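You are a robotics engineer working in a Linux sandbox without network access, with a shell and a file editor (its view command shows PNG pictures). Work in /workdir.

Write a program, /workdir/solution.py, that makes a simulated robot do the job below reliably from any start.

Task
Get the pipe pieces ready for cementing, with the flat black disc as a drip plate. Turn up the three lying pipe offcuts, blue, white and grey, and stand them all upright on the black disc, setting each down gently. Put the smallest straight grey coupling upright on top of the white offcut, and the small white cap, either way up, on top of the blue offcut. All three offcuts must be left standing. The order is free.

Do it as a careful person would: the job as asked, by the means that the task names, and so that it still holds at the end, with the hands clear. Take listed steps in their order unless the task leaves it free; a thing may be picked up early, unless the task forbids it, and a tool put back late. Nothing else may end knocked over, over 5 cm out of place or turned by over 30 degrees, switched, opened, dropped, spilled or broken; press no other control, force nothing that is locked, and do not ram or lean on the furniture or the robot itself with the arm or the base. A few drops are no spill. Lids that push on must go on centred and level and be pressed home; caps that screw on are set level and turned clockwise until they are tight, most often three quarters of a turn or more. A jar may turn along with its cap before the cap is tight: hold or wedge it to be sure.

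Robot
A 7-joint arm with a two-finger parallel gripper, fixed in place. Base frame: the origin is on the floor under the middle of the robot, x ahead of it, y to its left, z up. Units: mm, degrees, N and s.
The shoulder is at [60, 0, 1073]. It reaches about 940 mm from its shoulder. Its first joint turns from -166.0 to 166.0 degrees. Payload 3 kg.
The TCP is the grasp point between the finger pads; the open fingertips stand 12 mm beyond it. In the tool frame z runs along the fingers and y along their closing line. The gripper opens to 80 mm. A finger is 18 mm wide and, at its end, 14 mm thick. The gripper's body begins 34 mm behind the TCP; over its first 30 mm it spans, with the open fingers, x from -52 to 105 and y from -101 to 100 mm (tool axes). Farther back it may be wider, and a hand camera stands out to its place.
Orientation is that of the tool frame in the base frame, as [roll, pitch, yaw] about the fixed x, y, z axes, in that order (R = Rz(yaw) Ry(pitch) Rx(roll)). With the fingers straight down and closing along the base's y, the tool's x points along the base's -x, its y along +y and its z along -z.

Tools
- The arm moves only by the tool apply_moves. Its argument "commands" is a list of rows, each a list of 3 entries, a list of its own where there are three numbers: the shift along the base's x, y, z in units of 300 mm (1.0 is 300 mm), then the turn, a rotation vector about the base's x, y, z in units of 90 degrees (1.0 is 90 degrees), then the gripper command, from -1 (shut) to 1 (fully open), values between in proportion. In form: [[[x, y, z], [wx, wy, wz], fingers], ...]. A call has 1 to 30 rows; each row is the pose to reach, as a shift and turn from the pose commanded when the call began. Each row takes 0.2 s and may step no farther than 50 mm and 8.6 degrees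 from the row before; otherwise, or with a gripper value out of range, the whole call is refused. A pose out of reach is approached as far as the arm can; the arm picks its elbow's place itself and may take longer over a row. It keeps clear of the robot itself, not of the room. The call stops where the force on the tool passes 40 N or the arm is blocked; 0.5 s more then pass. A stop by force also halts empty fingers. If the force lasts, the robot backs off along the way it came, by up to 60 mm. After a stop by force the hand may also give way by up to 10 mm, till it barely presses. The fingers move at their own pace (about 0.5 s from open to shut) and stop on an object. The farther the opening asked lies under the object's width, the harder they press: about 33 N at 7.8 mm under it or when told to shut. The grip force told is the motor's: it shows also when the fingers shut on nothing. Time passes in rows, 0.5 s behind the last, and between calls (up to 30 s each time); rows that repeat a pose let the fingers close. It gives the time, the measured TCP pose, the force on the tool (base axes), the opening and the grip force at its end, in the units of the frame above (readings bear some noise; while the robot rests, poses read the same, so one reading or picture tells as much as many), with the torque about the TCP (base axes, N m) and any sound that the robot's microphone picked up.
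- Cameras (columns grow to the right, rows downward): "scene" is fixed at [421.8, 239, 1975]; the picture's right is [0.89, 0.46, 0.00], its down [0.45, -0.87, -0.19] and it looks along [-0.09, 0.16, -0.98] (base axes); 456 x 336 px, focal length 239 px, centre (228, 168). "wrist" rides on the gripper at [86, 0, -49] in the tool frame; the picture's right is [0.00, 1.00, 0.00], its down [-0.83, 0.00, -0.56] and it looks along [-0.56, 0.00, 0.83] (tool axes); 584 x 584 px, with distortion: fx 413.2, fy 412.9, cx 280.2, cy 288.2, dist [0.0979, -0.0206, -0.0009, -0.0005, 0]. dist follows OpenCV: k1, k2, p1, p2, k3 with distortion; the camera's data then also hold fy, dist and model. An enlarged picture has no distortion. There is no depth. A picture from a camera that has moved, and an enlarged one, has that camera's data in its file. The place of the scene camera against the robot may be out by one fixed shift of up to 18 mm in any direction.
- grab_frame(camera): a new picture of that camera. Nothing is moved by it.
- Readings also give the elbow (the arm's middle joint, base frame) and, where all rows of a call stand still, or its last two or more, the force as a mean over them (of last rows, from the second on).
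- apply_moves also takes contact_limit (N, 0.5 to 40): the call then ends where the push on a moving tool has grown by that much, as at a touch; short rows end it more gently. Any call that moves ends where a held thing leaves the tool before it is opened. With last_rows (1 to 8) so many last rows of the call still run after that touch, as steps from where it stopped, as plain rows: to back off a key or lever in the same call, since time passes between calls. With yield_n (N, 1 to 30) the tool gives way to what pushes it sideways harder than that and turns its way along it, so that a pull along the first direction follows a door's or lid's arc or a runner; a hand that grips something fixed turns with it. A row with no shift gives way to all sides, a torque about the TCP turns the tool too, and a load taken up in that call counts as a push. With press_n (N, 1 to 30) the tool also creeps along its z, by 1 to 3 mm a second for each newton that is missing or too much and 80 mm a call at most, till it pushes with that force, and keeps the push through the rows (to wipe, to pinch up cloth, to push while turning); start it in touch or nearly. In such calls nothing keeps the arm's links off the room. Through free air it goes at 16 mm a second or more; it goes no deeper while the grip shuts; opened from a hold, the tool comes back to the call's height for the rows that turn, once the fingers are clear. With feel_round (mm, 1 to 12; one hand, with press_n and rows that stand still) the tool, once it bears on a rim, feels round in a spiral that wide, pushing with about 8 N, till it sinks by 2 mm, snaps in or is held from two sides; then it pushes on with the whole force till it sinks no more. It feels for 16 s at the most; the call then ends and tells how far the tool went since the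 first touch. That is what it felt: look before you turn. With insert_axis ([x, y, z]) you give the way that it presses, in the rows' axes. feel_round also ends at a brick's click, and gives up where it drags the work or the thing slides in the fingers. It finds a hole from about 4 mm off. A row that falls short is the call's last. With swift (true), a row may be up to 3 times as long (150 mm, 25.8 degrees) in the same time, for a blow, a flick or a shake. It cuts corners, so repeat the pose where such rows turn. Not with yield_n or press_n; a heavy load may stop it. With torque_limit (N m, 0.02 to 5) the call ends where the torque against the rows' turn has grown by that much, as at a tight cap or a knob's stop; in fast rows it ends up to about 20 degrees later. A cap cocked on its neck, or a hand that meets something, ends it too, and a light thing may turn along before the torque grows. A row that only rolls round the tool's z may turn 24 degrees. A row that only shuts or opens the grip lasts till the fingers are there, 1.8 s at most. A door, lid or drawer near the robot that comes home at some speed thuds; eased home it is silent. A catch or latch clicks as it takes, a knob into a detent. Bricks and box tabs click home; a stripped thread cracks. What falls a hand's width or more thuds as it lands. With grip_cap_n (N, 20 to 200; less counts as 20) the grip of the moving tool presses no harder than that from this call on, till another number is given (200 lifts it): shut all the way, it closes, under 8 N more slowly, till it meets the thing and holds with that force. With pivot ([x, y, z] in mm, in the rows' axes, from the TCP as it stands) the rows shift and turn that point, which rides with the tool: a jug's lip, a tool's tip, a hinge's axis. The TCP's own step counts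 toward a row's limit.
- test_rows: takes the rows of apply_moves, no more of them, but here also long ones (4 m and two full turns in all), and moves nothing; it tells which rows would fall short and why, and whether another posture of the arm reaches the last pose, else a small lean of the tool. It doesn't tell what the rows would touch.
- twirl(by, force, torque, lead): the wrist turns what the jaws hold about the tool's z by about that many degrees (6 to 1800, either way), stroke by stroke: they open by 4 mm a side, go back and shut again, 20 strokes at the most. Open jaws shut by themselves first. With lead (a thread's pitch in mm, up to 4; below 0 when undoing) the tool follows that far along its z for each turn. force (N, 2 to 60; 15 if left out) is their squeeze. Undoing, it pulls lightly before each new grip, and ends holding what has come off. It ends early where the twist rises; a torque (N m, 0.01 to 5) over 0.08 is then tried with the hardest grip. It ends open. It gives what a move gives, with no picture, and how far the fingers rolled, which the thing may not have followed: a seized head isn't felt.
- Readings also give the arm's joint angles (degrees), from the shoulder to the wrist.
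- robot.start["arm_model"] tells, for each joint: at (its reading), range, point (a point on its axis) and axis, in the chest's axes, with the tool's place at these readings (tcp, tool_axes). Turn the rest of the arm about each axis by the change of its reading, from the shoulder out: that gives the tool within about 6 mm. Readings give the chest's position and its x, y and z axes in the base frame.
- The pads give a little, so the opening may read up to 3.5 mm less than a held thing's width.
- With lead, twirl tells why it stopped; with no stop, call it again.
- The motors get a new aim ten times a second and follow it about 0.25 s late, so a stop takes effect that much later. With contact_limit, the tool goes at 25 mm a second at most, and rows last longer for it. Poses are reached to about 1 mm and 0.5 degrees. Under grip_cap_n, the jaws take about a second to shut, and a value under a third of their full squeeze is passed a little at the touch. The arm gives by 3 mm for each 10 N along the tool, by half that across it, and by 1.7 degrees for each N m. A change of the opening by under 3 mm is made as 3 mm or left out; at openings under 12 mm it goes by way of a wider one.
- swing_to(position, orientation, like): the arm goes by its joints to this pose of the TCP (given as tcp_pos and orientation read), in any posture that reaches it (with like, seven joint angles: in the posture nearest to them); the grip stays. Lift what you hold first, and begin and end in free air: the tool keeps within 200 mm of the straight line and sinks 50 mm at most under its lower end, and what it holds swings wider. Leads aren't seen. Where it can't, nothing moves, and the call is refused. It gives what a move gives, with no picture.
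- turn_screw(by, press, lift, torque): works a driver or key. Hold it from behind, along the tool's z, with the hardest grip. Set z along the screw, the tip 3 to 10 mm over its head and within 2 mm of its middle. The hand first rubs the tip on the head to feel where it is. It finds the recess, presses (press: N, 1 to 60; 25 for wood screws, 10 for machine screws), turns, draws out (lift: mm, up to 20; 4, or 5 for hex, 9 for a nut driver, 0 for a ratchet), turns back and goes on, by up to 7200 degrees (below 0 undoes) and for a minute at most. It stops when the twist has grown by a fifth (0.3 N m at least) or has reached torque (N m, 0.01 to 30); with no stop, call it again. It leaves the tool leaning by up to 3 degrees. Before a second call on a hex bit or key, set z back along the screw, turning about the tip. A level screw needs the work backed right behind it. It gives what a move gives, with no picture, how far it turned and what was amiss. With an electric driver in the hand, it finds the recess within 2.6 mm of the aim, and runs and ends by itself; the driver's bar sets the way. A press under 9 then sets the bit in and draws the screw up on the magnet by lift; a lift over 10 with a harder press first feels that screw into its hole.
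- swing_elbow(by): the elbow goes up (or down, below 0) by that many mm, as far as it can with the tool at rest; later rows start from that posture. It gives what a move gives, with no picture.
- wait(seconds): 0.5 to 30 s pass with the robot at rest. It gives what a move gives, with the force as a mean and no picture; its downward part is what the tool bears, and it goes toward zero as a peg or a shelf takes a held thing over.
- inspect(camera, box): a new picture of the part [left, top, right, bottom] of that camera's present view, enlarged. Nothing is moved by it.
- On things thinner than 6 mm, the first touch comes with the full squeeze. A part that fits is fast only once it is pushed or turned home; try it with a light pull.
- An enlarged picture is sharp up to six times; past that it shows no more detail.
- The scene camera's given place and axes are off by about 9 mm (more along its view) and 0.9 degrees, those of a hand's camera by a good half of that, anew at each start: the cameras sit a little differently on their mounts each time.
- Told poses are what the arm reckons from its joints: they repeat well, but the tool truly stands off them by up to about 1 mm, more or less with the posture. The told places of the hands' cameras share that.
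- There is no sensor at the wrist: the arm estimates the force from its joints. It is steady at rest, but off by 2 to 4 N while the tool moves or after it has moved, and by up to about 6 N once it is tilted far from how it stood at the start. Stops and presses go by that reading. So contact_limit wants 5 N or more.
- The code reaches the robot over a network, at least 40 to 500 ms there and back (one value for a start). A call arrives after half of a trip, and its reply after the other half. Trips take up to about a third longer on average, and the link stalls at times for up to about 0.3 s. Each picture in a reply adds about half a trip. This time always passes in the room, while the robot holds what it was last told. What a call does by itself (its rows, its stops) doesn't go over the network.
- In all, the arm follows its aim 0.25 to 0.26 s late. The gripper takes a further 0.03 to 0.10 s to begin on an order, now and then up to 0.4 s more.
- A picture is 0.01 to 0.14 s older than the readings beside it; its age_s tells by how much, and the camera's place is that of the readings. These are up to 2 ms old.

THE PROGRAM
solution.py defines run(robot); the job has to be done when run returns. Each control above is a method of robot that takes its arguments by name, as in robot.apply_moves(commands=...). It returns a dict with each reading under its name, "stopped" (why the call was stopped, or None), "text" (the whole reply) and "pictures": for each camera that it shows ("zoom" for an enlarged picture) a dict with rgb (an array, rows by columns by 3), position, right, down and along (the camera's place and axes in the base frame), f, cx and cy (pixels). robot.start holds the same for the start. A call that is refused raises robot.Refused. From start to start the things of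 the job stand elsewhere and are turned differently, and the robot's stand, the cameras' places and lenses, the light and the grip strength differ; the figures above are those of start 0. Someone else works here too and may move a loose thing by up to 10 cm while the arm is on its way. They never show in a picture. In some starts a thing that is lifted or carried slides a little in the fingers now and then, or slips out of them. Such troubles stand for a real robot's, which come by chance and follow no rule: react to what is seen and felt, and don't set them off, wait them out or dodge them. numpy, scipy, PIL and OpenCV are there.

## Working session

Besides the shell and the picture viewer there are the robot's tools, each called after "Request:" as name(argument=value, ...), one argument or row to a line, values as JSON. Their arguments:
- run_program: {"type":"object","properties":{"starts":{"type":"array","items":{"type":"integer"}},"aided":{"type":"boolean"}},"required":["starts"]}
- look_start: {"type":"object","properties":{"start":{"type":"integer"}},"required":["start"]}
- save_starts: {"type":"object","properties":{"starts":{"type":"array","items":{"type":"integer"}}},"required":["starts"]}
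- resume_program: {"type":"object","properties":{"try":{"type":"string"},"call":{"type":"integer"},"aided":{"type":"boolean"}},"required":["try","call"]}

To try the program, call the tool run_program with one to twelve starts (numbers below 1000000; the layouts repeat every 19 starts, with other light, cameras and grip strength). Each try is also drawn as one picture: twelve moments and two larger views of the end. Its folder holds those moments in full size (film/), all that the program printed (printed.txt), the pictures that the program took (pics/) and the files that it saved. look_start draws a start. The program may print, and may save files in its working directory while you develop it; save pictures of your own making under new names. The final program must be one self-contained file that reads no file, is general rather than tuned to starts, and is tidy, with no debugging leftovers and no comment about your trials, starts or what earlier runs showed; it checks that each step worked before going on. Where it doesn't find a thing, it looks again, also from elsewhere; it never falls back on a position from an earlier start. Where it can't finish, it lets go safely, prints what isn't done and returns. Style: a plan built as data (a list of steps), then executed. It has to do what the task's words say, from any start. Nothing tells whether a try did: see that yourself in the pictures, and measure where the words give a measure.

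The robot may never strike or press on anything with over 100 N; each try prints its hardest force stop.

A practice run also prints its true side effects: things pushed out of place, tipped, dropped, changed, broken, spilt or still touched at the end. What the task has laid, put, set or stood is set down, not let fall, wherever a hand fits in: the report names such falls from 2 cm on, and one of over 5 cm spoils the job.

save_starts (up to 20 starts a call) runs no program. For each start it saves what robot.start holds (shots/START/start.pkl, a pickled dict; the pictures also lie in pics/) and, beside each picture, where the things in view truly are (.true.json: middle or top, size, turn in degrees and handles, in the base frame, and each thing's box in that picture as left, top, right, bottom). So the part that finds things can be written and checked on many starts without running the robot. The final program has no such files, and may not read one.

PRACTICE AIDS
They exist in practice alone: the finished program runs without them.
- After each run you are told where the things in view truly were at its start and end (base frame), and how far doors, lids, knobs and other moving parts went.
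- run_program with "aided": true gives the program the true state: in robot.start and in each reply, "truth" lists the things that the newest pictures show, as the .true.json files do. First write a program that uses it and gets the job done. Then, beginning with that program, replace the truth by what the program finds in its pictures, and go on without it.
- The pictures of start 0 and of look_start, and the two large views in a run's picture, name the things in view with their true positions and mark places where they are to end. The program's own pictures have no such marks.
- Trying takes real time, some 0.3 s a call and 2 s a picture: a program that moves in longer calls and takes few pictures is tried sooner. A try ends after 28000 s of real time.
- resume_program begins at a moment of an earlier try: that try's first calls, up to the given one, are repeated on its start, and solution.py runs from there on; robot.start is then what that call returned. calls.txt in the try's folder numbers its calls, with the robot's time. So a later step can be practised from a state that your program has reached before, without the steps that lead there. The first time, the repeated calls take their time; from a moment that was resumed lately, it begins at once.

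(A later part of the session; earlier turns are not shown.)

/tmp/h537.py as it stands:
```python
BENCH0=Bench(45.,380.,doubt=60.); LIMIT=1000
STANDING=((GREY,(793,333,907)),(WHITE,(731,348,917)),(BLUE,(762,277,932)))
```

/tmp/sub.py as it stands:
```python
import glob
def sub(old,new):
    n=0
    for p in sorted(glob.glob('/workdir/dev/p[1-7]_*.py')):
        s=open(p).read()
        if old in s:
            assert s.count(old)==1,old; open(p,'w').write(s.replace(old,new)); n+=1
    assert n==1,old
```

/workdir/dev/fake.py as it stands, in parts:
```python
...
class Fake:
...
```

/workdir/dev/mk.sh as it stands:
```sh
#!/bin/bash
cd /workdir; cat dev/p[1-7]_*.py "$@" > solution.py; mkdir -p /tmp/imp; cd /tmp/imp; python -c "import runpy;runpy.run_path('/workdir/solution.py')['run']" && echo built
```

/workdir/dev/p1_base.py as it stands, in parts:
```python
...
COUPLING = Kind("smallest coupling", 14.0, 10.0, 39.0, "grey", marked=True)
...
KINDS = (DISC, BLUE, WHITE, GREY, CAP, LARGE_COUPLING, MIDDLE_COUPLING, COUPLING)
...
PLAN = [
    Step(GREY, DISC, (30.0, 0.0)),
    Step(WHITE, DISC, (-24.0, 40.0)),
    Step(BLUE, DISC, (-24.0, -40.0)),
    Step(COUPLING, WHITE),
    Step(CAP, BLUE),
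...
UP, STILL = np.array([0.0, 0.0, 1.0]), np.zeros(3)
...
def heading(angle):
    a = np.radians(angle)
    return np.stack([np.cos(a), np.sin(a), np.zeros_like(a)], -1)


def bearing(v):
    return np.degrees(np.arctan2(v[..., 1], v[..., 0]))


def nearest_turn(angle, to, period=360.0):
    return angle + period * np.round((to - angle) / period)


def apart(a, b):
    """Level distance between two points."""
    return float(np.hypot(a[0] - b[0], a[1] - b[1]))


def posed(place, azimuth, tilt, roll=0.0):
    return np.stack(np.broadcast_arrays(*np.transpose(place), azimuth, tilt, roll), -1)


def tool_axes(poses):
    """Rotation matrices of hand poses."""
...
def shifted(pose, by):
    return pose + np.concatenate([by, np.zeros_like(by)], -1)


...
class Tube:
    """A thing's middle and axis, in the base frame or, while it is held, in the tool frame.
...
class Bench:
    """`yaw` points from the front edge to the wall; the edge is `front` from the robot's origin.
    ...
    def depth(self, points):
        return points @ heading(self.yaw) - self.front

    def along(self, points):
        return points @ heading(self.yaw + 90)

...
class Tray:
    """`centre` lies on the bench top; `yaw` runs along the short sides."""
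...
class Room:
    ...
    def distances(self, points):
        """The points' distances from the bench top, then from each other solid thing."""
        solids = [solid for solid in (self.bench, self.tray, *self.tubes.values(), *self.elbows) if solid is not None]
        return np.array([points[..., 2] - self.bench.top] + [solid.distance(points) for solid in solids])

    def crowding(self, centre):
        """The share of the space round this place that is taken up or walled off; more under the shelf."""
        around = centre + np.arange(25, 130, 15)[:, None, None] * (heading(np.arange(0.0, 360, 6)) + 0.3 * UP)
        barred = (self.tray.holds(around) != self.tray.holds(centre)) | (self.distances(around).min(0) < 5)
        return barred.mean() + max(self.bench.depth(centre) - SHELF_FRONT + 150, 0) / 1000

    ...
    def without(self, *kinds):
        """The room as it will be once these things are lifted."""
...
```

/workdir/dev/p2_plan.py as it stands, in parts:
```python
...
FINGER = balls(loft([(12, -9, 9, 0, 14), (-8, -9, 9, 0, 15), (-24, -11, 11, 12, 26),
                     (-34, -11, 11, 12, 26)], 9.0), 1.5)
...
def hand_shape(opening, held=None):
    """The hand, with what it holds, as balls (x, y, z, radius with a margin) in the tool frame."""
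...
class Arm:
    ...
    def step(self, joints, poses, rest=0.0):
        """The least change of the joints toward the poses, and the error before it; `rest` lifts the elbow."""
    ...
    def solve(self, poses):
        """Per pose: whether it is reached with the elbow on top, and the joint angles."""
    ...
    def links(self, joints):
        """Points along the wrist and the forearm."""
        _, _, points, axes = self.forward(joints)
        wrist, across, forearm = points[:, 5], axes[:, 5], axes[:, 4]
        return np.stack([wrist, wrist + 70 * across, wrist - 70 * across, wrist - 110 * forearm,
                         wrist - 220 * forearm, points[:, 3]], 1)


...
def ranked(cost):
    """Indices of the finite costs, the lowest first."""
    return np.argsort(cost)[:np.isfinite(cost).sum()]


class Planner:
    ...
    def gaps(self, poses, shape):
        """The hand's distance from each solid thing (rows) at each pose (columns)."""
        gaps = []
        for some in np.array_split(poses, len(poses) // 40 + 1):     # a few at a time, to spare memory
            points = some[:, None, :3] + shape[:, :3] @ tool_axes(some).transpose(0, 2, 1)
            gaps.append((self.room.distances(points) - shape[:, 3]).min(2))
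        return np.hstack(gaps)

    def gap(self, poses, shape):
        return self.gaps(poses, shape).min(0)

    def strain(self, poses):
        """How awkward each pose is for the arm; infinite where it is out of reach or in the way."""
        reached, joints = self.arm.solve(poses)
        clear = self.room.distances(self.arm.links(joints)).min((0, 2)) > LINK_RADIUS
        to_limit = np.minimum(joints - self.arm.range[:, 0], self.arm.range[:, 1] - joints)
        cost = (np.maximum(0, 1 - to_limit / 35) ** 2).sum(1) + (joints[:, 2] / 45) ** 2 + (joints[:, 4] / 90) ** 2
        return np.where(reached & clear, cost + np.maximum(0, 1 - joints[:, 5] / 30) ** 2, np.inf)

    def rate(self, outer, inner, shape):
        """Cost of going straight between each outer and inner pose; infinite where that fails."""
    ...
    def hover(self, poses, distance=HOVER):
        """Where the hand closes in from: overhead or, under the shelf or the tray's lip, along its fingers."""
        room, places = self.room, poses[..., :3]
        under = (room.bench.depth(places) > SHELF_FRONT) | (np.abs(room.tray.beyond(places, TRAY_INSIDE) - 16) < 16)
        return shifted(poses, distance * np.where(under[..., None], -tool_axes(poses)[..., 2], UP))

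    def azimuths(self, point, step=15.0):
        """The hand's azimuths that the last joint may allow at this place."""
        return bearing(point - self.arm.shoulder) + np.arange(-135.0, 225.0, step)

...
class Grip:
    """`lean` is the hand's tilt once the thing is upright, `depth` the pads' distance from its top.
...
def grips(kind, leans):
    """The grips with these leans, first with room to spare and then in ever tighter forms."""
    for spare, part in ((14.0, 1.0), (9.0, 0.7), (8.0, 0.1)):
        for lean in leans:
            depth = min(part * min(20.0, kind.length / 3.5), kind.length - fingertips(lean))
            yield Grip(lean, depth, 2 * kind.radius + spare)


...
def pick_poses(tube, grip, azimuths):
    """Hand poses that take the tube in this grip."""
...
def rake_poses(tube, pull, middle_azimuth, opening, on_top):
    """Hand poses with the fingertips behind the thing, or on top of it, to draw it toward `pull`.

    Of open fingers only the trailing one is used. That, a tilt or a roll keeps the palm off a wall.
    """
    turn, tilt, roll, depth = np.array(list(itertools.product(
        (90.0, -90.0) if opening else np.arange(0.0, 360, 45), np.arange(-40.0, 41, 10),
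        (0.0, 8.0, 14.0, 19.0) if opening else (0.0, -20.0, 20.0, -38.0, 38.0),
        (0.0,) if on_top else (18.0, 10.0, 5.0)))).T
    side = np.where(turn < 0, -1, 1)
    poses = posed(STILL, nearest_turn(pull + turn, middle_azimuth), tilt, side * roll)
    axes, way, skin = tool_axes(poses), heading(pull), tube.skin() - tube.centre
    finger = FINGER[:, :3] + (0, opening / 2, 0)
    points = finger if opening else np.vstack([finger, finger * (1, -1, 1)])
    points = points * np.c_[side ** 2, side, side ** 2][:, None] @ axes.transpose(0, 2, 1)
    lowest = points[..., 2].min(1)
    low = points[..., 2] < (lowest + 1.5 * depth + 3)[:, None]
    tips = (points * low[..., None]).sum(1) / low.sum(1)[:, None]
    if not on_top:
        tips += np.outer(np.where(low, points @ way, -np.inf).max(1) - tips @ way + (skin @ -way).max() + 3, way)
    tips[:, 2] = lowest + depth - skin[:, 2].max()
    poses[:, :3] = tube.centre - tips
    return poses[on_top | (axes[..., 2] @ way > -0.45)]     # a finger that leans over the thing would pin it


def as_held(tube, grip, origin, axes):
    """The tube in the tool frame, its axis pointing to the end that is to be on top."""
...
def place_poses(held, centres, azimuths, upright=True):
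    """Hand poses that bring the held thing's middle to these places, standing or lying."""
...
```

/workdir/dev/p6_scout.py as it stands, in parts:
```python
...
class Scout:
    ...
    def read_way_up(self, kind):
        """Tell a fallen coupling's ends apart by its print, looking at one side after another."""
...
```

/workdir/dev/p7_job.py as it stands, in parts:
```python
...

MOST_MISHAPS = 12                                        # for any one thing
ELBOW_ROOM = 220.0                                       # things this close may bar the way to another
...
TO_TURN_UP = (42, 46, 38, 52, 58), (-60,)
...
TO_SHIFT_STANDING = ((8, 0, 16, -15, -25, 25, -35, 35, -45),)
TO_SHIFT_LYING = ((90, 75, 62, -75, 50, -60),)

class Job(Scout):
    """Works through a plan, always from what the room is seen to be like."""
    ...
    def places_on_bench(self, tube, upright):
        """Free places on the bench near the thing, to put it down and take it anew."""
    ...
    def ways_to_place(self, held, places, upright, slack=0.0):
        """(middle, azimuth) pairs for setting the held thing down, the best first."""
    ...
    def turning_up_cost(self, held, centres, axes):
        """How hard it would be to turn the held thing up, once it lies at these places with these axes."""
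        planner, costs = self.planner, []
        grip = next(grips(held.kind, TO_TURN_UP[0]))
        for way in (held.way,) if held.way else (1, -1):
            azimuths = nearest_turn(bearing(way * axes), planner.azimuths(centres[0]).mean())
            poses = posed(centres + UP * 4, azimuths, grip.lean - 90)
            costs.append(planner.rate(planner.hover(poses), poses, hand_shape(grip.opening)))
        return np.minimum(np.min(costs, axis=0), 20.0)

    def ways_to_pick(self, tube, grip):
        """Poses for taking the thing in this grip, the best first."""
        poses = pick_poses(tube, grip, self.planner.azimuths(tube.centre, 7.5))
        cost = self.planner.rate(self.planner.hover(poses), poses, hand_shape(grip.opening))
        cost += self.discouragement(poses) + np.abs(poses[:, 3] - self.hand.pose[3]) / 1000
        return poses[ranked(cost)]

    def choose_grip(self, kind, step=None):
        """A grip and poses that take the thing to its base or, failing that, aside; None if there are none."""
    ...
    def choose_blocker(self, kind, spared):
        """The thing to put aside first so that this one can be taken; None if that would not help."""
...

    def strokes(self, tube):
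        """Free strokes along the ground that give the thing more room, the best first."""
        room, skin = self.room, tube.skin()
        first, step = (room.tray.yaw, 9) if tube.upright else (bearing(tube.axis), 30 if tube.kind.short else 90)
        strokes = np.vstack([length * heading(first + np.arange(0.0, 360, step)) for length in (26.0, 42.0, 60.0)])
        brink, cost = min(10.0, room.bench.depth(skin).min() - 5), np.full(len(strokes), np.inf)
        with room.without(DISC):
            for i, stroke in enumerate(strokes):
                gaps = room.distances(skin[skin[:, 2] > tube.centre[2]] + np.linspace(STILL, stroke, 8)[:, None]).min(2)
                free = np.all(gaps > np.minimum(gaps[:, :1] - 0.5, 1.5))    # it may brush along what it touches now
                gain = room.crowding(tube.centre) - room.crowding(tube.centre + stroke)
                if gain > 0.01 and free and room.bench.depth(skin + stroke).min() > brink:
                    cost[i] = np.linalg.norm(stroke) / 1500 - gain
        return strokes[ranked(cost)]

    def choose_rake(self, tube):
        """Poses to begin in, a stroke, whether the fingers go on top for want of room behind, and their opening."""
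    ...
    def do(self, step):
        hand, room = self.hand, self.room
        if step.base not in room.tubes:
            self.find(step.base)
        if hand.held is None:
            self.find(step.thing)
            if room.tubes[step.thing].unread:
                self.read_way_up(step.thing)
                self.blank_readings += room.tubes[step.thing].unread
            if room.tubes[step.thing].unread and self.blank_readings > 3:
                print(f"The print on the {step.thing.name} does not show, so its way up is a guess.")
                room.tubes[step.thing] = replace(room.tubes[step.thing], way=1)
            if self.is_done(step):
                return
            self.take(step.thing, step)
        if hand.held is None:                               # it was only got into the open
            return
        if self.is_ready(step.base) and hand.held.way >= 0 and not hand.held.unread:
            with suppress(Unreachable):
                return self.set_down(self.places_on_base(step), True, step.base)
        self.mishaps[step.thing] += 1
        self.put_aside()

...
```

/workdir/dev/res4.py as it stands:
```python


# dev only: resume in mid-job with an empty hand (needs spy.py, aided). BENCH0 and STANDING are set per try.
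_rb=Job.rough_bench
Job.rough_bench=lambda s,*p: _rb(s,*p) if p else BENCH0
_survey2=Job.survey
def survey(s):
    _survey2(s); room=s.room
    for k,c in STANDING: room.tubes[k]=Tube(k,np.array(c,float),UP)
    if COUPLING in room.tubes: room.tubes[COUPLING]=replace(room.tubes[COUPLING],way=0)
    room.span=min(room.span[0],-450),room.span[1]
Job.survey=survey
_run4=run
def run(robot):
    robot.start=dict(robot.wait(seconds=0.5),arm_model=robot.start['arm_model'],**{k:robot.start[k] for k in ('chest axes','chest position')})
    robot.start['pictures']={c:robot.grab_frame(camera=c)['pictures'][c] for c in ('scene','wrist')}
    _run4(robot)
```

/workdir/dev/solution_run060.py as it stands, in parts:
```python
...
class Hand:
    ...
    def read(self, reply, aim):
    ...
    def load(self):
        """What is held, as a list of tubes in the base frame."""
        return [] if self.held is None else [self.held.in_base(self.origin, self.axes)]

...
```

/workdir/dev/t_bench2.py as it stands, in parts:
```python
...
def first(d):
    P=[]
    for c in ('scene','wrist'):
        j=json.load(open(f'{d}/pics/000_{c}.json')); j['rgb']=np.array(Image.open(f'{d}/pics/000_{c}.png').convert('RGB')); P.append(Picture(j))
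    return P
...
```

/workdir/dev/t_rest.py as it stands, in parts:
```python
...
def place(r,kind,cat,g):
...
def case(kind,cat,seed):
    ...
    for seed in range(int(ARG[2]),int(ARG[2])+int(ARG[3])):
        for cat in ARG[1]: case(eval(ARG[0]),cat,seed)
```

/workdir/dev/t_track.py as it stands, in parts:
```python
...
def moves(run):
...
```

```bash
cd /workdir; cat > /tmp/dbg2.py <<'E'
MOST_MISHAPS=3
def cg(s,kind,step=None):
    t=s.room.tubes[kind]; pl=s.planner; b=s.room.bench; print('TUBE',t.centre.round(),t.axis.round(2),t.way,'bearing',bearing(t.centre-pl.arm.shoulder).round(),'reach',round(apart(t.centre,pl.arm.shoulder)),'tray yaw',s.room.tray.yaw)
    print({k.name:(b.depth(u.centre).round(),b.along(u.centre-s.room.tray.centre).round()) for k,u in s.room.tubes.items()})
    rows=[]
    for short in (0,8,16):
      for lean in (90,75,62,50,40,30,-75,-60,-45):
        grip=Grip(lean,kind.length/2-short,50.,askew=True)
        poses=pick_poses(t,grip,pl.azimuths(t.centre,7.5))
        g=pl.gaps(poses,hand_shape(grip.opening)); ok,q=pl.arm.solve(poses); st=pl.strain(poses); hv=pl.hover(poses); g2=pl.gaps(hv,hand_shape(grip.opening)); st2=pl.strain(hv)
        lk=s.room.distances(pl.arm.links(q)).min(2); lk2=s.room.distances(pl.arm.links(pl.arm.solve(hv)[1])).min(2)
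        for i in range(len(poses)):
            sc=min(g[:,i].min(),g2[:,i].min(),(lk[:,i].min()-68)/3,(lk2[:,i].min()-68)/3)-(0 if ok[i] else 20)
            rows.append((sc,f"{short} {lean} {poses[i,3:5].round()} gap {g[:,i].min():.1f} #{g[:,i].argmin()} hover {g2[:,i].min():.1f} #{g2[:,i].argmin()} links {lk[:,i].min():.0f} #{lk[:,i].argmin()} {lk2[:,i].min():.0f} reach {ok[i]} {q[i].round()}"))
    for sc,l in sorted(rows,reverse=True)[:7]: print('  ',round(sc,1),l)
    raise SystemExit
Job.choose_grip=cg
Job.read_way_up=lambda *a:None
E
for s in 2 3 6; do python dev/t_rest.py COUPLING B $s 1 /tmp/dbg2.py -v | grep -vE '^     \[|^>' | tail -9; done;  python dev/t_rest.py COUPLING F 7 1 /tmp/dbg2.py -v | grep -vE '^     \[|^>' | tail -9
```

```text
TUBE [787.   7. 873.] [0.61 0.79 0.  ] 0 bearing 1.0 reach 727 tray yaw 3.0
{'middle coupling': (np.float64(137.0), np.float64(120.0)), 'large coupling': (np.float64(205.0), np.float64(59.0)), 'smallest coupling': (np.float64(401.0), np.float64(-213.0)), 'white offcut': (np.float64(443.0), np.float64(-354.0)), 'grey offcut': (np.float64(487.0), np.float64(-405.0)), 'blue offcut': (np.float64(426.0), np.float64(-432.0)), 'white cap': (np.float64(50.0), np.float64(-386.0)), 'black disc': (np.float64(458.0), np.float64(-398.0))}
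   -4.3 16 -60 [76. 30.] gap -3.3 #6 hover -4.3 #1 links 115 #1 93 reach True [ -12.   43.    8.   87.   32.   51. -103.]
   -4.8 8 50 [-97. -40.] gap -4.8 #2 hover 4.7 #1 links 110 #1 78 reach True [-15.  47.   9.  81.  39.  60.  66.]
   -4.8 8 50 [-104.  -40.] gap -4.8 #2 hover 2.1 #2 links 117 #1 90 reach True [-15.  44.  10.  86.  42.  53.  69.]
   -4.8 0 50 [-97. -40.] gap -4.8 #2 hover 1.3 #6 links 108 #1 86 reach True [-15.  47.   9.  81.  39.  60.  66.]
   -4.8 0 50 [-104.  -40.] gap -4.8 #2 hover -1.1 #6 links 115 #1 101 reach True [-15.  45.  10.  86.  42.  53.  69.]
   -5.4 16 50 [-97. -40.] gap -5.4 #6 hover 5.2 #1 links 112 #1 79 reach True [-16.  47.   9.  81.  39.  61.  66.]
   -5.5 0 50 [-89. -40.] gap -5.5 #6 hover 4.4 #6 links 100 #1 71 reach True [-14.  50.   9.  75.  36.  67.  63.]
TUBE [557. 577. 873.] [-0.61 -0.79  0.  ] 0 bearing 49.0 reach 762 tray yaw 48.0
{'middle coupling': (np.float64(137.0), np.float64(120.0)), 'large coupling': (np.float64(205.0), np.float64(59.0)), 'smallest coupling': (np.float64(416.0), np.float64(-207.0)), 'white offcut': (np.float64(399.0), np.float64(-651.0)), 'grey offcut': (np.float64(426.0), np.float64(-713.0)), 'blue offcut': (np.float64(359.0), np.float64(-720.0)), 'white cap': (np.float64(100.0), np.float64(-413.0)), 'black disc': (np.float64(400.0), np.float64(-698.0))}
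   0.8 16 40 [-48. -50.] gap 1.0 #0 hover 11.2 #2 links 117 #1 70 reach True [31. 57. 11. 66. 44. 69. 65.]
   0.8 16 40 [-56. -50.] gap 0.8 #5 hover 6.2 #2 links 125 #1 84 reach True [30. 53. 12. 75. 48. 60. 66.]
   -0.3 16 40 [-63. -50.] gap -0.3 #2 hover 1.3 #2 links 127 #0 97 reach True [30. 49. 14. 82. 52. 52. 67.]
   -1.0 8 40 [-48. -50.] gap -1.0 #2 hover 3.3 #2 links 117 #1 70 reach True [31. 57. 11. 66. 44. 68. 65.]
   -1.6 8 40 [-56. -50.] gap -1.6 #2 hover -1.6 #2 links 124 #1 83 reach True [31. 53. 12. 75. 48. 60. 66.]
   -3.0 0 40 [-41. -50.] gap -1.1 #2 hover 0.0 #2 links 111 #1 59 reach True [33. 63. 11. 56. 41. 77. 64.]
   -3.1 0 40 [-48. -50.] gap -3.1 #2 hover -3.1 #2 links 117 #1 71 reach True [32. 57. 12. 66. 44. 68. 65.]
TUBE [597. 543. 873.] [-0.59  0.8   0.  ] 0 bearing 45.0 reach 764 tray yaw 48.0
{'middle coupling': (np.float64(137.0), np.float64(120.0)), 'large coupling': (np.float64(205.0), np.float64(59.0)), 'smallest coupling': (np.float64(421.0), np.float64(-208.0)), 'white offcut': (np.float64(305.0), np.float64(-402.0)), 'grey offcut': (np.float64(342.0), np.float64(-458.0)), 'blue offcut': (np.float64(278.0), np.float64(-478.0)), 'white cap': (np.float64(36.0), np.float64(-484.0)), 'black disc': (np.float64(314.0), np.float64(-448.0))}
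   -0.4 16 40 [-67. -50.] gap -0.4 #2 hover -0.4 #2 links 67 #6 99 reach True [26. 50. 14. 81. 52. 52. 67.]
   -4.6 16 50 [-60. -40.] gap -4.6 #2 hover 5.0 #2 links 59 #6 81 reach True [30. 51. 10. 75. 39. 57. 73.]
   -4.7 0 50 [-60. -40.] gap -4.7 #2 hover 23.6 #1 links 65 #6 92 reach True [31. 52. 10. 74. 39. 56. 74.]
   -4.8 8 50 [-60. -40.] gap -4.8 #2 hover -2.6 #2 links 62 #6 79 reach True [30. 52. 10. 74. 39. 57. 73.]
   -4.8 0 50 [-52. -40.] gap -4.8 #2 hover 13.9 #1 links 56 #6 78 reach True [31. 55. 10. 67. 36. 64. 71.]
   -4.8 0 50 [-45. -40.] gap -4.8 #2 hover 12.4 #1 links 53 #6 64 reach True [32. 59.  9. 59. 34. 72. 68.]
   -5.0 0 50 [-37. -40.] gap -4.8 #2 hover -5.0 #1 links 57 #6 62 reach True [32. 66.  8. 47. 31. 82. 65.]
TUBE [ 915. -285.  873.] [ 0.93 -0.38  0.  ] 0 bearing -18.0 reach 901 tray yaw 3.0
{'middle coupling': (np.float64(137.0), np.float64(120.0)), 'large coupling': (np.float64(205.0), np.float64(59.0)), 'smallest coupling': (np.float64(479.0), np.float64(-505.0)), 'white offcut': (np.float64(463.0), np.float64(-365.0)), 'grey offcut': (np.float64(507.0), np.float64(-415.0)), 'blue offcut': (np.float64(446.0), np.float64(-443.0)), 'white cap': (np.float64(142.0), np.float64(-575.0)), 'black disc': (np.float64(478.0), np.float64(-409.0))}
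   -4.0 16 40 [-153.  -50.] gap -4.0 #10 hover 40.7 #8 links 85 #0 128 reach True [-29.  76.  14.  37.  40.  43. 100.]
   -9.7 8 30 [-153.  -60.] gap -9.7 #0 hover 22.8 #0 links 61 #0 106 reach True [-30.  78.  18.  37.  51.  41.  88.]
   -9.7 16 30 [-153.  -60.] gap -9.7 #0 hover 22.8 #0 links 65 #0 104 reach True [-32.  75.  19.  43.  53.  39.  86.]
   -15.8 16 50 [154. -40.] gap -15.2 #8 hover -15.8 #8 links 109 #0 152 reach True [ -16.   66.   -4.   59.   -8.   17. -164.]
   -15.9 8 -60 [-3. 30.] gap -15.9 #8 hover -14.6 #8 links 117 #8 155 reach True [-21.  78.   3.  31.   8.  43. -22.]
   -16.5 8 50 [169. -40.] gap -16.5 #8 hover -5.8 #8 links 109 #0 158 reach True [ -21.   68.    4.   54.    8.   19. -196.]
   -16.6 16 -60 [-11.  30.] gap -16.6 #8 hover -13.0 #8 links 127 #8 169 reach True [-20.  69.   2.  47.   5.  35. -12.]
```

```bash
cd /workdir; cat > /tmp/first.py <<'E'
# only the first decision
class Done(BaseException): pass
def do(s,step):
    kind=step.thing; t=s.room.tubes[kind]; b=s.room.bench; t0=time.process_time()
    if c:=s.choose_grip(kind,None): r='askew' if c[0].askew else 'grip'
    else:
        try: c=s.choose_rake(t); r='top' if c[2] else 'rake'; r+=f" {c[0][0,3:].round()} {c[1].round()} {c[3]}"
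        except Cornered: r='none'
        if r[0] in 'tn' and s.choose_blocker(kind,()): r='blocker'
    raise Done(f"{r} | yaw {b.yaw:.0f} front {b.front:.0f} d {b.depth(t.centre):.0f} a {b.along(t.centre-s.room.tray.centre):.0f} "+('up' if t.upright else f"ax {(bearing(t.axis)-b.yaw)%180:.0f}")+f" cpu {time.process_time()-t0:.0f}")
Job.do=do
E
cat >> dev/t_rest.py <<'E'
E
python - <<'E'
p='/workdir/dev/t_rest.py'; s=open(p).read()
s=s.replace("        for cat in ARG[1]: case(eval(ARG[0]),cat,seed)","""        for cat in ARG[1]:
            try: case(eval(ARG[0]),cat,seed)
            except BaseException as e:
                if type(e).__name__!='Done': raise
                print(cat,seed,e,flush=True)""")
open(p,'w').write(s)
E
cat > dev/first.sh <<'E'
#!/bin/bash
# first.sh KIND CATS first count(each of two halves) [variant]: the first decision only
cd /workdir; python dev/t_rest.py $1 $2 $3 $4 /tmp/first.py $5 > /tmp/r0.txt 2>&1 & python dev/t_rest.py $1 $2 $(($3+$4)) $4 /tmp/first.py $5 > /tmp/r1.txt 2>&1; wait
sort -s -k1,1 /tmp/r0.txt /tmp/r1.txt > /tmp/r.txt; awk '{n[$1" "$3]++} END{for(c in n) print c,n[c]}' /tmp/r.txt | sort | tr '\n' ';'; echo; grep -E " (top|none) " /tmp/r.txt
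E
chmod +x dev/first.sh; time timeout 570 dev/first.sh COUPLING B 0 20
```

```text
B askew 7;B blocker 4;B grip 1;B none 7;B rake 9;B top 12;
B 3 top [-38. -40.  20.] [ 50. -38.   0.] 0.0 | yaw 45 front 386 d 416 a -207 ax 7 cpu 4
B 6 top [-54. -40.  20.] [ 37. -51.   0.] 0.0 | yaw 45 front 386 d 421 a -208 ax 81 cpu 3
B 8 top [-41. -40.  20.] [ 47. -42.   0.] 0.0 | yaw 45 front 436 d 424 a -211 ax 154 cpu 3
B 9 top [-60. -40.  20.] [ 31. -55.   0.] 0.0 | yaw 45 front 386 d 418 a -224 ax 105 cpu 5
B 11 top [-42. -40.  20.] [29.  1.  0.] 0.0 | yaw 45 front 336 d 413 a -196 ax 108 cpu 3
B 14 none | yaw 45 front 336 d 403 a -198 ax 46 cpu 4
B 16 top [-44. -40.  20.] [29.  0.  0.] 0.0 | yaw 45 front 336 d 406 a -200 ax 76 cpu 4
B 17 none | yaw 45 front 436 d 413 a -179 ax 110 cpu 3
B 18 top [-52. -40.  20.] [ -7. -63.   0.] 0.0 | yaw 45 front 336 d 427 a -211 ax 68 cpu 5
B 21 none | yaw 0 front 386 d 401 a -201 ax 45 cpu 5
B 23 top [-37. -40.  20.] [17. 23.  0.] 0.0 | yaw 45 front 386 d 412 a -194 ax 158 cpu 5
B 25 top [-47. -30.  20.] [ 43. -46.   0.] 0.0 | yaw 45 front 386 d 432 a -217 ax 118 cpu 3
B 27 none | yaw 45 front 436 d 408 a -190 up cpu 9
B 28 top [-37. -40.  20.] [  8. -62.   0.] 0.0 | yaw 45 front 386 d 413 a -197 ax 143 cpu 5
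B 30 top [-46. -40.  20.] [ 43. -46.   0.] 0.0 | yaw 45 front 336 d 404 a -207 ax 119 cpu 3
B 31 none | yaw 0 front 386 d 412 a -189 ax 106 cpu 3
B 33 top [-42. -40.  20.] [ 47. -42.   0.] 0.0 | yaw 45 front 336 d 422 a -189 up cpu 6
B 36 none | yaw 45 front 436 d 424 a -191 ax 73 cpu 3
B 38 none | yaw 45 front 436 d 413 a -192 up cpu 11
real	1m28.999s
user	2m51.604s
sys	0m1.437s
```

```bash
cd /workdir; cat > /tmp/va.py <<'E'
def rake_poses(tube, pull, middle_azimuth, opening, on_top):
    turn, tilt, roll, depth = np.array(list(itertools.product(
        (90.0, -90.0) if opening else np.arange(0.0, 360, 22.5), np.arange(-60.0, 61, 10),
        (0.0, 8.0, 14.0, 19.0) if opening else (0.0, -10,10,-20.0, 20.0,-30,30, -38.0, 38.0),
        (0.0,) if on_top else (18.0, 10.0, 5.0)))).T
    side = np.where(turn < 0, -1, 1)
    poses = posed(STILL, nearest_turn(pull + turn, middle_azimuth), tilt, side * roll)
    axes, way, skin = tool_axes(poses), heading(pull), tube.skin() - tube.centre
    finger = FINGER[:, :3] + (0, opening / 2, 0)
    points = finger if opening else np.vstack([finger, finger * (1, -1, 1)])
    points = points * np.c_[side ** 2, side, side ** 2][:, None] @ axes.transpose(0, 2, 1)
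    lowest = points[..., 2].min(1)
    low = points[..., 2] < (lowest + 1.5 * depth + 3)[:, None]
    tips = (points * low[..., None]).sum(1) / low.sum(1)[:, None]
    if not on_top:
        tips += np.outer(np.where(low, points @ way, -np.inf).max(1) - tips @ way + (skin @ -way).max() + 3, way)
    tips[:, 2] = lowest + depth - skin[:, 2].max()
    poses[:, :3] = tube.centre - tips
    poses = poses[on_top | (axes[..., 2] @ way > -0.45)]
    if on_top: return poses
    return np.vstack([shifted(poses, np.tile(o*heading(pull+90),(len(poses),1))) for o in OFFS])
OFFS=(0,-12,12)
E
time timeout 570 dev/first.sh COUPLING B 0 20 /tmp/va.py; grep " rake " /tmp/r.txt
```

```text
B askew 7;B blocker 3;B grip 1;B none 1;B rake 18;B top 10;
B 3 top [-45. -40.  20.] [ 24. -58.   0.] 0.0 | yaw 45 front 386 d 416 a -207 ax 7 cpu 14
B 6 top [-54. -40.  10.] [ 37. -51.   0.] 0.0 | yaw 45 front 386 d 421 a -208 ax 81 cpu 11
B 8 top [-49. -40.  10.] [ 20. -60.   0.] 0.0 | yaw 45 front 436 d 424 a -211 ax 154 cpu 11
B 9 top [-38. -40.  20.] [ 31. -55.   0.] 0.0 | yaw 45 front 386 d 418 a -224 ax 105 cpu 13
B 11 top [-50. -50.  10.] [ 56. -29.   0.] 0.0 | yaw 45 front 336 d 413 a -196 ax 108 cpu 8
B 17 none | yaw 45 front 436 d 413 a -179 ax 110 cpu 13
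B 18 top [-44. -30.  20.] [ 25. -58.   0.] 0.0 | yaw 45 front 336 d 427 a -211 ax 68 cpu 13
B 25 top [-55. -40.  10.] [ 14. -61.   0.] 0.0 | yaw 45 front 386 d 432 a -217 ax 118 cpu 10
B 28 top [-52. -50.   0.] [ 38. -50.   0.] 0.0 | yaw 45 front 386 d 413 a -197 ax 143 cpu 15
B 33 top [-28. -40.  30.] [ 40. -49.   0.] 0.0 | yaw 45 front 336 d 422 a -189 up cpu 37
B 36 top [-39. -40.  20.] [ 30. -56.   0.] 0.0 | yaw 45 front 436 d 424 a -191 ax 73 cpu 9
B 0 rake [-38. -30.  30.] [25. 14.  0.] 0.0 | yaw 45 front 436 d 409 a -205 up cpu 36
B 1 rake [-38. -30.  10.] [25. 14.  0.] 0.0 | yaw 45 front 436 d 398 a -208 up cpu 29
B 2 rake [-98. -40.  10.] [29. -4.  0.] 0.0 | yaw 0 front 386 d 401 a -213 ax 52 cpu 12
B 4 rake [-33. -40.  30.] [28.  6.  0.] 0.0 | yaw 45 front 386 d 405 a -214 up cpu 28
B 5 rake [-59. -40.   0.] [25. 15.  0.] 80.0 | yaw 45 front 386 d 390 a -213 ax 166 cpu 11
B 13 rake [-49. -30.   0.] [28.  9.  0.] 0.0 | yaw 45 front 386 d 398 a -214 ax 63 cpu 11
B 14 rake [-51. -40.   0.] [14. 25.  0.] 0.0 | yaw 45 front 336 d 403 a -198 ax 46 cpu 13
B 16 rake [-52. -40.   0.] [14. 25.  0.] 0.0 | yaw 45 front 336 d 406 a -200 ax 76 cpu 13
B 19 rake [-46. -40.  30.] [ 41. -18.   0.] 0.0 | yaw 45 front 436 d 415 a -221 up cpu 22
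B 20 rake [-45. -20.  20.] [21. 20.  0.] 0.0 | yaw 45 front 436 d 403 a -221 ax 60 cpu 13
B 21 rake [-97. -40.  10.] [28.  8.  0.] 0.0 | yaw 0 front 386 d 401 a -201 ax 45 cpu 13
B 23 rake [-37. -30.  10.] [17. 23.  0.] 0.0 | yaw 45 front 386 d 412 a -194 ax 158 cpu 10
B 27 rake [-33. -30.  20.] [16. 24.  0.] 0.0 | yaw 45 front 436 d 408 a -190 up cpu 35
B 30 rake [-46. -40.   0.] [21. 20.  0.] 0.0 | yaw 45 front 336 d 404 a -207 ax 119 cpu 13
B 31 rake [-74. -30.  20.] [28.  8.  0.] 0.0 | yaw 0 front 386 d 412 a -189 ax 106 cpu 9
B 32 rake [-44. -30.  10.] [27. 11.  0.] 0.0 | yaw 45 front 386 d 401 a -210 ax 68 cpu 11
B 35 rake [-38. -50.  30.] [25. 14.  0.] 0.0 | yaw 45 front 336 d 403 a -205 up cpu 37
B 38 rake [-33. -30.  20.] [16. 24.  0.] 0.0 | yaw 45 front 436 d 413 a -192 up cpu 38
real	4m46.823s
user	9m13.695s
sys	0m5.891s
```

```bash
cd /workdir; python - <<'E'
exec(open('/tmp/sub.py').read())
sub('''                gain = room.crowding(tube.centre) - room.crowding(tube.centre + stroke)
                if gain > 0.01 and free and room.bench.depth(skin + stroke).min() > brink:
                    cost[i] = np.linalg.norm(stroke) / 1500 - gain
        return strokes[ranked(cost)]
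''','''                if free and room.bench.depth(skin + stroke).min() > brink:
                    gain = (room.crowding(tube.centre) - room.crowding(tube.centre + stroke)
                            + 0.3 * self.lies_open(replace(tube, centre=tube.centre + stroke)))
                    cost[i] = np.linalg.norm(stroke) / 1500 - gain if gain > 0.01 else np.inf
        return strokes[ranked(cost)]
''')
sub('''    def strokes(self, tube):
''','''    def lies_open(self, tube):
        """Whether a roomy grip would fit the thing at this place."""
        kind, (leans,) = tube.kind, TO_SHIFT_STANDING if tube.upright else TO_SHIFT_LYING
        roomy = (replace(grip, askew=kind.short) for grip in itertools.islice(grips(kind, leans), len(leans)))
        return any(len(self.ways_to_pick(tube, grip)) for grip in roomy)

    def strokes(self, tube):
''')
sub("TO_SHIFT_LYING = ((90, 75, 62, -75, 50, -60),)","TO_SHIFT_LYING = ((90, 75, 62, -75, 50, -60, 41),)")
E
time timeout 570 dev/first.sh COUPLING B 0 20; grep " rake " /tmp/r.txt
```

```text
B askew 12;B blocker 5;B grip 3;B none 7;B rake 6;B top 7;
B 6 top [-54. -40.  20.] [ 37. -51.   0.] 0.0 | yaw 45 front 386 d 421 a -208 ax 81 cpu 7
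B 11 top [-42. -40.  20.] [29.  1.  0.] 0.0 | yaw 45 front 336 d 413 a -196 ax 108 cpu 6
B 14 none | yaw 45 front 336 d 403 a -198 ax 46 cpu 6
B 16 top [-44. -40.  20.] [29.  0.  0.] 0.0 | yaw 45 front 336 d 406 a -200 ax 76 cpu 7
B 17 none | yaw 45 front 436 d 413 a -179 ax 110 cpu 5
B 21 none | yaw 0 front 386 d 401 a -201 ax 45 cpu 8
B 23 top [-37. -40.  20.] [17. 23.  0.] 0.0 | yaw 45 front 386 d 412 a -194 ax 158 cpu 8
B 25 top [-47. -30.  20.] [ 43. -46.   0.] 0.0 | yaw 45 front 386 d 432 a -217 ax 118 cpu 7
B 27 none | yaw 45 front 436 d 408 a -190 up cpu 21
B 28 top [-37. -40.  20.] [  8. -62.   0.] 0.0 | yaw 45 front 386 d 413 a -197 ax 143 cpu 9
B 31 none | yaw 0 front 386 d 412 a -189 ax 106 cpu 6
B 33 top [-42. -40.  20.] [ 47. -42.   0.] 0.0 | yaw 45 front 336 d 422 a -189 up cpu 24
B 36 none | yaw 45 front 436 d 424 a -191 ax 73 cpu 6
B 38 none | yaw 45 front 436 d 413 a -192 up cpu 23
B 0 rake [-33. -40.  14.] [-25. -38.   0.] 80.0 | yaw 45 front 436 d 409 a -205 up cpu 21
B 2 rake [-68. -40.  20.] [27. 11.  0.] 0.0 | yaw 0 front 386 d 401 a -213 ax 52 cpu 8
B 4 rake [-33. -20.  14.] [-16. -24.   0.] 80.0 | yaw 45 front 386 d 405 a -214 up cpu 23
B 19 rake [147.  30. -19.] [-16. -24.   0.] 80.0 | yaw 45 front 436 d 415 a -221 up cpu 23
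B 20 rake [-45. -20.  20.] [21. 20.  0.] 0.0 | yaw 45 front 436 d 403 a -221 ax 60 cpu 6
B 35 rake [-24. -40.  19.] [-26. -58.   0.] 80.0 | yaw 45 front 336 d 403 a -205 up cpu 22
real	2m53.985s
user	5m35.457s
sys	0m1.874s
```

```bash
cd /workdir; python - <<'E'
exec(open('/tmp/sub.py').read())
sub("np.arange(0.0, 360, 45), np.arange(-40.0, 41, 10),","np.arange(0.0, 360, 45), np.arange(-50.0, 51, 10),")
sub("MOST_MISHAPS = 12  ","MOST_MISHAPS = 16  ")
E
sed -i 's/LIMIT=1000/LIMIT=2500/' /tmp/h537.py; dev/mk.sh dev/spy.py dev/res4.py /tmp/h537.py
```

```text
built
```

Request:
resume_program(
  try="060_start537",
  call=353,
  aided=true,
)

```text
start 537: the program ran to its end; ended at 1015 s after 262 calls; force stops 0; side effects: none; picture: runs/063_start537/film.png
truly, at the start (base frame, mm): pipe offcut middle [438.0, 283.0, 875.0], turned -45.0 degrees; reactor disc middle [767.0, 320.0, 863.0], turned 17.0 degrees; pipe coupling middle [163.0, 659.0, 884.0], turned -136.0 degrees; pipe offcut middle [566.0, 170.0, 875.0], turned -45.0 degrees; pipe offcut middle [668.0, 32.0, 875.0], turned -45.0 degrees; end cap middle [608.0, 100.0, 868.0], turned 81.0 degrees; parts tray middle [283.0, 594.0, 915.0], turned -132.0 degrees; pipe coupling middle [220.0, 615.0, 892.0], turned -131.0 degrees; pipe coupling middle [129.0, 610.0, 887.0], turned -121.0 degrees; pipe elbow middle [382.0, 588.0, 883.0], turned -122.0 degrees; pipe elbow middle [319.0, 655.0, 880.0], turned -138.0 degrees; small parts bin middle [534.0, 704.0, 1200.0], turned -135.0 degrees
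truly, at the end (base frame, mm): pipe offcut middle [731.0, 348.0, 917.0], turned 126.0 degrees; reactor disc middle [767.0, 320.0, 863.0], turned 17.0 degrees; pipe coupling middle [731.0, 348.0, 987.0], turned 139.0 degrees; pipe offcut middle [793.0, 333.0, 907.0], turned 9.0 degrees; pipe offcut middle [762.0, 277.0, 932.0], turned 21.0 degrees; end cap middle [762.0, 279.0, 1005.0], turned 14.0 degrees; thread tape middle [845.0, 392.0, 1212.0], turned -19.0 degrees; small parts bin middle [845.0, 392.0, 1230.0], turned -135.0 degrees; flare nut middle [767.0, 470.0, 1214.0], turned 101.0 degrees; small parts bin middle [767.0, 470.0, 1230.0], turned -135.0 degrees; cable gland middle [689.0, 548.0, 1219.0], turned 168.0 degrees; small parts bin middle [689.0, 548.0, 1230.0], turned -135.0 degrees
The print on the smallest coupling does not show, so its way up is a guess.
robot time 1014.5 pictures 50
```

```bash
cd /workdir; grep -vE '^     ' runs/063_start537/moves.txt | cut -c1-170 | awk '/take|do |GRIP|RAKE|TROUBLE|WAY|TRUTH|MARKS|pick|put_aside|set_down|let_go|read_way/' | grep -v PIC | head -90
```

```text
  WAY 0 [-0.92 -0.39  0.  ] {'tilt': 88, 'yaw': 117.0}
> 689.6 read_way_up smallest coupling
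  MARKS 0
  MARKS 0
  WAY 0 [-0.92 -0.39  0.  ] {'tilt': 88, 'yaw': 117.0}
  GRIP (Grip(lean=41, depth=11.5, opening=50.0, askew=True), array([560., 553., 877., -49., -49.,   0.]))
> 730.9 pick smallest coupling
> 745.1 let_go
  WAY 0 [-0.92 -0.39  0.  ] {'tilt': 88, 'yaw': 118.0}
> 768.5 read_way_up smallest coupling
  MARKS 0
  MARKS 0
  MARKS 0
  WAY 0 [-0.93 -0.36  0.  ] {'tilt': 88, 'yaw': 118.0}
  GRIP (Grip(lean=90, depth=11.142857142857142, opening=42.0, askew=False), array([541., 351., 874.,  21.,   0.,   0.]))
> 789.1 pick smallest coupling
> 804.9 put_aside
> 804.9 put_aside/set_down
  TROUBLE found no place for the smallest coupling
> 806.1 put_aside/set_down
  WAY 0 [0.81 0.59 0.  ] {'tilt': 88, 'yaw': 130.0}
> 831.1 read_way_up smallest coupling
  MARKS 0
  MARKS 0
  MARKS 0
  WAY 0 [0.82 0.57 0.  ] {'tilt': 88, 'yaw': 130.0}
  GRIP (Grip(lean=90, depth=11.142857142857142, opening=42.0, askew=False), array([540., 354., 874.,  35.,   0.,   0.]))
> 852.7 pick smallest coupling
> 868.5 put_aside
> 868.5 put_aside/set_down
  TROUBLE found no place for the smallest coupling
> 869.7 put_aside/set_down
  WAY 0 [0.82 0.58 0.  ] {'tilt': 88, 'yaw': 130.0}
> 894.6 read_way_up smallest coupling
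  MARKS 0
  MARKS 0
  MARKS 0
  WAY 0 [0.83 0.56 0.  ] {'tilt': 88, 'yaw': 130.0}
  GRIP (Grip(lean=42, depth=11.142857142857142, opening=42.0, askew=False), array([540., 355., 877.,  34., -48.,   0.]))
> 916.3 pick smallest coupling
> 936.8 set_down white offcut
  GRIP (Grip(lean=-38, depth=np.float64(-1.497082321211586), opening=48.0, askew=False), array([608., 100., 877.,  -5., -38.,   0.]))
> 973.0 pick white cap
> 986.2 set_down blue offcut
```

View /workdir/runs/063_start537/film.png

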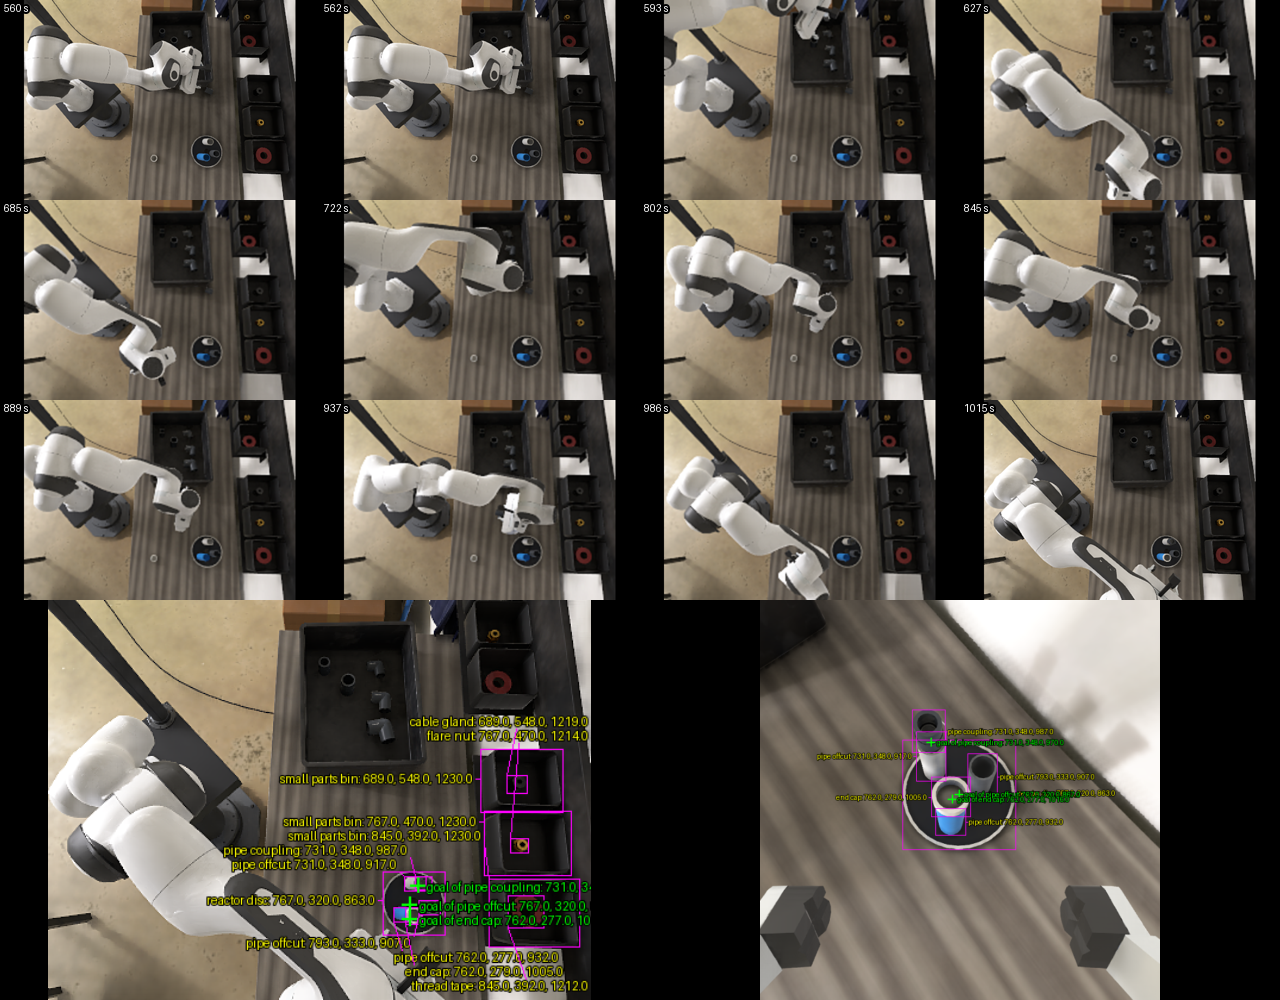

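```bash
cd /workdir; cat > /tmp/d63.py <<'E'
import sys; sys.argv=sys.argv[:1]
exec(open('/workdir/dev/fake.py').read().split("if __name__")[0])
L=pickle.load(open('/workdir/runs/063_start537/log.pkl','rb'))
i=[k for k,e in enumerate(L) if e['tag'].startswith('pick smallest')][1]; e=L[i]['room']
F=Fake(537); job=Job(F,PLAN); r=job.room; K={k.name:k for k in KINDS}
r.bench=Bench(**e['bench']); r.tray=Tray(**e['tray']); r.tubes={K[n]:Tube(K[n],c,a) for n,c,a in e['tubes']}
import re; txt=open('/workdir/runs/063_start537/moves.txt').read(); print(re.findall('ROOM.*',txt)[0][-120:])
r.span=(-450,230); t=r.tubes[COUPLING]; pl=job.planner
print(t, r.bench.depth(t.centre), r.bench.along(t.centre), r.bench.along(r.tray.centre))
places=job.places_on_bench(t,True); print(np.c_[r.bench.depth(places[0]),r.bench.along(places[0]),places[1]].round(1))
for group in TO_TURN_UP:
  for grip in grips(COUPLING,group):
    poses=pick_poses(t,grip,pl.azimuths(t.centre,7.5)); sh=hand_shape(grip.opening)
    ok=job.ways_to_pick(t,grip)
    held=as_held(t,grip,poses[0,:3],tool_axes(poses[0]))
    with r.without(COUPLING):
        w=job.ways_to_place(held,places,True); az=pl.azimuths(places[0][0]); pp=place_poses(held,np.tile(places[0][0],(len(az),1)),az)
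        print(grip.lean,round(grip.depth),poses[:,3].round(),pl.gaps(poses,sh).min(0).round(1) if 0 else '',pl.strain(poses).round(1),len(ok),'place',len(w),pl.gaps(pp,hand_shape(41.))[0].max().round(1),np.isfinite(pl.strain(pp)).sum())
    print('     gap',pl.gap(poses,sh).round(1),pl.gap(pl.hover(poses),sh).round(1))
E
python /tmp/d63.py
```

```text
873.3], 'white cap': [608.0, 100.1, 868.0]} 6 (np.float64(-359.9915038708319), np.float64(339.10572625877387)) 0.5232047
Tube(kind=Kind(name='smallest coupling', radius=14.0, bore=10.0, length=39.0, colour='grey', marked=True, chamfer=0.0), centre=array([532.96012567, 348.19245757, 873.3       ]), axis=array([-0.93199172, -0.36247957,  0.        ]), way=0) 242.8399899054997 -131.73773200332815 219.3139690426824
[[ 2.45e+02 -1.30e+02  1.00e-01]
 [ 2.45e+02 -1.70e+02  2.00e-01]
 [ 2.90e+02 -1.30e+02  4.00e-01]
 [ 2.00e+02 -1.30e+02  5.00e-01]
 [ 2.00e+02 -1.70e+02  5.00e-01]
 [ 2.00e+02 -2.10e+02  6.00e-01]
 [ 2.00e+02 -2.50e+02  8.00e-01]
 [ 1.55e+02 -1.70e+02  9.00e-01]
 [ 1.55e+02 -1.30e+02  9.00e-01]
 [ 1.55e+02 -2.10e+02  1.00e+00]
 [ 1.10e+02 -1.70e+02  1.40e+00]
 [ 1.10e+02 -2.10e+02  1.40e+00]]
42 11 [ 21. 201.]  [0.  2.7] 1 place 0 -9.5 14
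     gap [ 1.  -6.3] [22.2  8.2]
46 11 [ 21. 201.]  [0.  2.5] 1 place 0 -16.6 14
     gap [ 1.  -3.1] [ 9.2 12.6]
38 11 [ 21. 201.]  [0.  2.9] 0 place 0 -2.2 13
     gap [ 0.3 -9.1] [36.   2.8]
52 11 [ 21. 201.]  [ 0. inf] 0 place 0 -26.9 13
     gap [1.  0.8] [-5.9 18.1]
58 11 [ 21. 201.]  [ 0. inf] 0 place 0 -38.2 11
     gap [1. 1.] [-8.3 22.9]
42 8 [ 21. 201.]  [0.  2.7] 1 place 0 -6.1 14
     gap [ 1.  -7.9] [22.2  6.9]
46 8 [ 21. 201.]  [0.  2.5] 1 place 0 -13.2 14
     gap [ 1.  -4.6] [ 9.2 11.5]
38 8 [ 21. 201.]  [0.  2.9] 0 place 75 1.1 13
     gap [  0.3 -10.6] [35.2  2. ]
52 8 [ 21. 201.]  [ 0. inf] 0 place 0 -23.5 13
     gap [1.  0.2] [-6.8 16.8]
58 8 [ 21. 201.]  [ 0. inf] 0 place 0 -34.9 12
     gap [1.  0.9] [-10.5  21.5]
42 1 [ 21. 201.]  [0.  2.7] 0 place 75 0.6 14
     gap [  1.  -10.9] [22.2  4.5]
46 1 [ 21. 201.]  [0.  2.5] 1 place 0 -6.5 14
     gap [ 1.  -7.6] [9.2 9.4]
38 1 [ 21. 201.]  [0.  2.9] 0 place 77 7.8 13
     gap [  0.3 -13.6] [31.   1.2]
52 1 [ 21. 201.]  [0.  2.2] 0 place 0 -16.8 13
     gap [ 1.  -1.6] [-8.  14.4]
58 1 [ 21. 201.]  [ 0. inf] 0 place 0 -28.2 12
     gap [ 1.  -2.1] [-14.5  18.7]
-60 11 [ 21. 201.]  [inf  0.] 0 place 51 1.8 10
     gap [1. 1.] [25.1 -5.8]
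-60 8 [ 21. 201.]  [inf  0.] 0 place 53 5.2 11
     gap [1. 1.] [23.7 -8.3]
-60 1 [ 21. 201.]  [inf  0.] 0 place 59 11.9 14
     gap [1. 1.] [ 21. -13.]
```

```bash
cd /workdir; python - <<'E'
exec(open('/tmp/sub.py').read())
sub('''        planner, costs = self.planner, []
        grip = next(grips(held.kind, TO_TURN_UP[0]))
        for way in (held.way,) if held.way else (1, -1):
            azimuths = nearest_turn(bearing(way * axes), planner.azimuths(centres[0]).mean())
            poses = posed(centres + UP * 4, azimuths, grip.lean - 90)
            costs.append(planner.rate(planner.hover(poses), poses, hand_shape(grip.opening)))
        return np.minimum(np.min(costs, axis=0), 20.0)
''','''        planner, costs = self.planner, []
        grip = next(grips(held.kind, TO_TURN_UP[0]))
        for way in (held.way,) if held.way else (1, -1):
            azimuths = nearest_turn(bearing(way * axes), planner.azimuths(centres[0]).mean())
            poses = posed(centres + heading(azimuths) * held.kind.length / 2 + 5 * UP, azimuths, grip.lean - 90)
            costs.append(2 * planner.rate(planner.hover(poses), poses, hand_shape(grip.opening)))
        return np.minimum(np.min(costs, axis=0), 20.0)
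''')
sub('''                self.read_way_up(step.thing)
                self.blank_readings += room.tubes[step.thing].unread
            if room.tubes[step.thing].unread and self.blank_readings > 3:
''','''                self.read_way_up(step.thing)
                self.blank_readings += room.tubes[step.thing].unread * (1.0 if room.tubes[step.thing].upright else 0.5)
            if room.tubes[step.thing].unread and self.blank_readings > 3:
''')
E
dev/mk.sh dev/spy.py dev/res4.py /tmp/h537.py
```

```text
built
```

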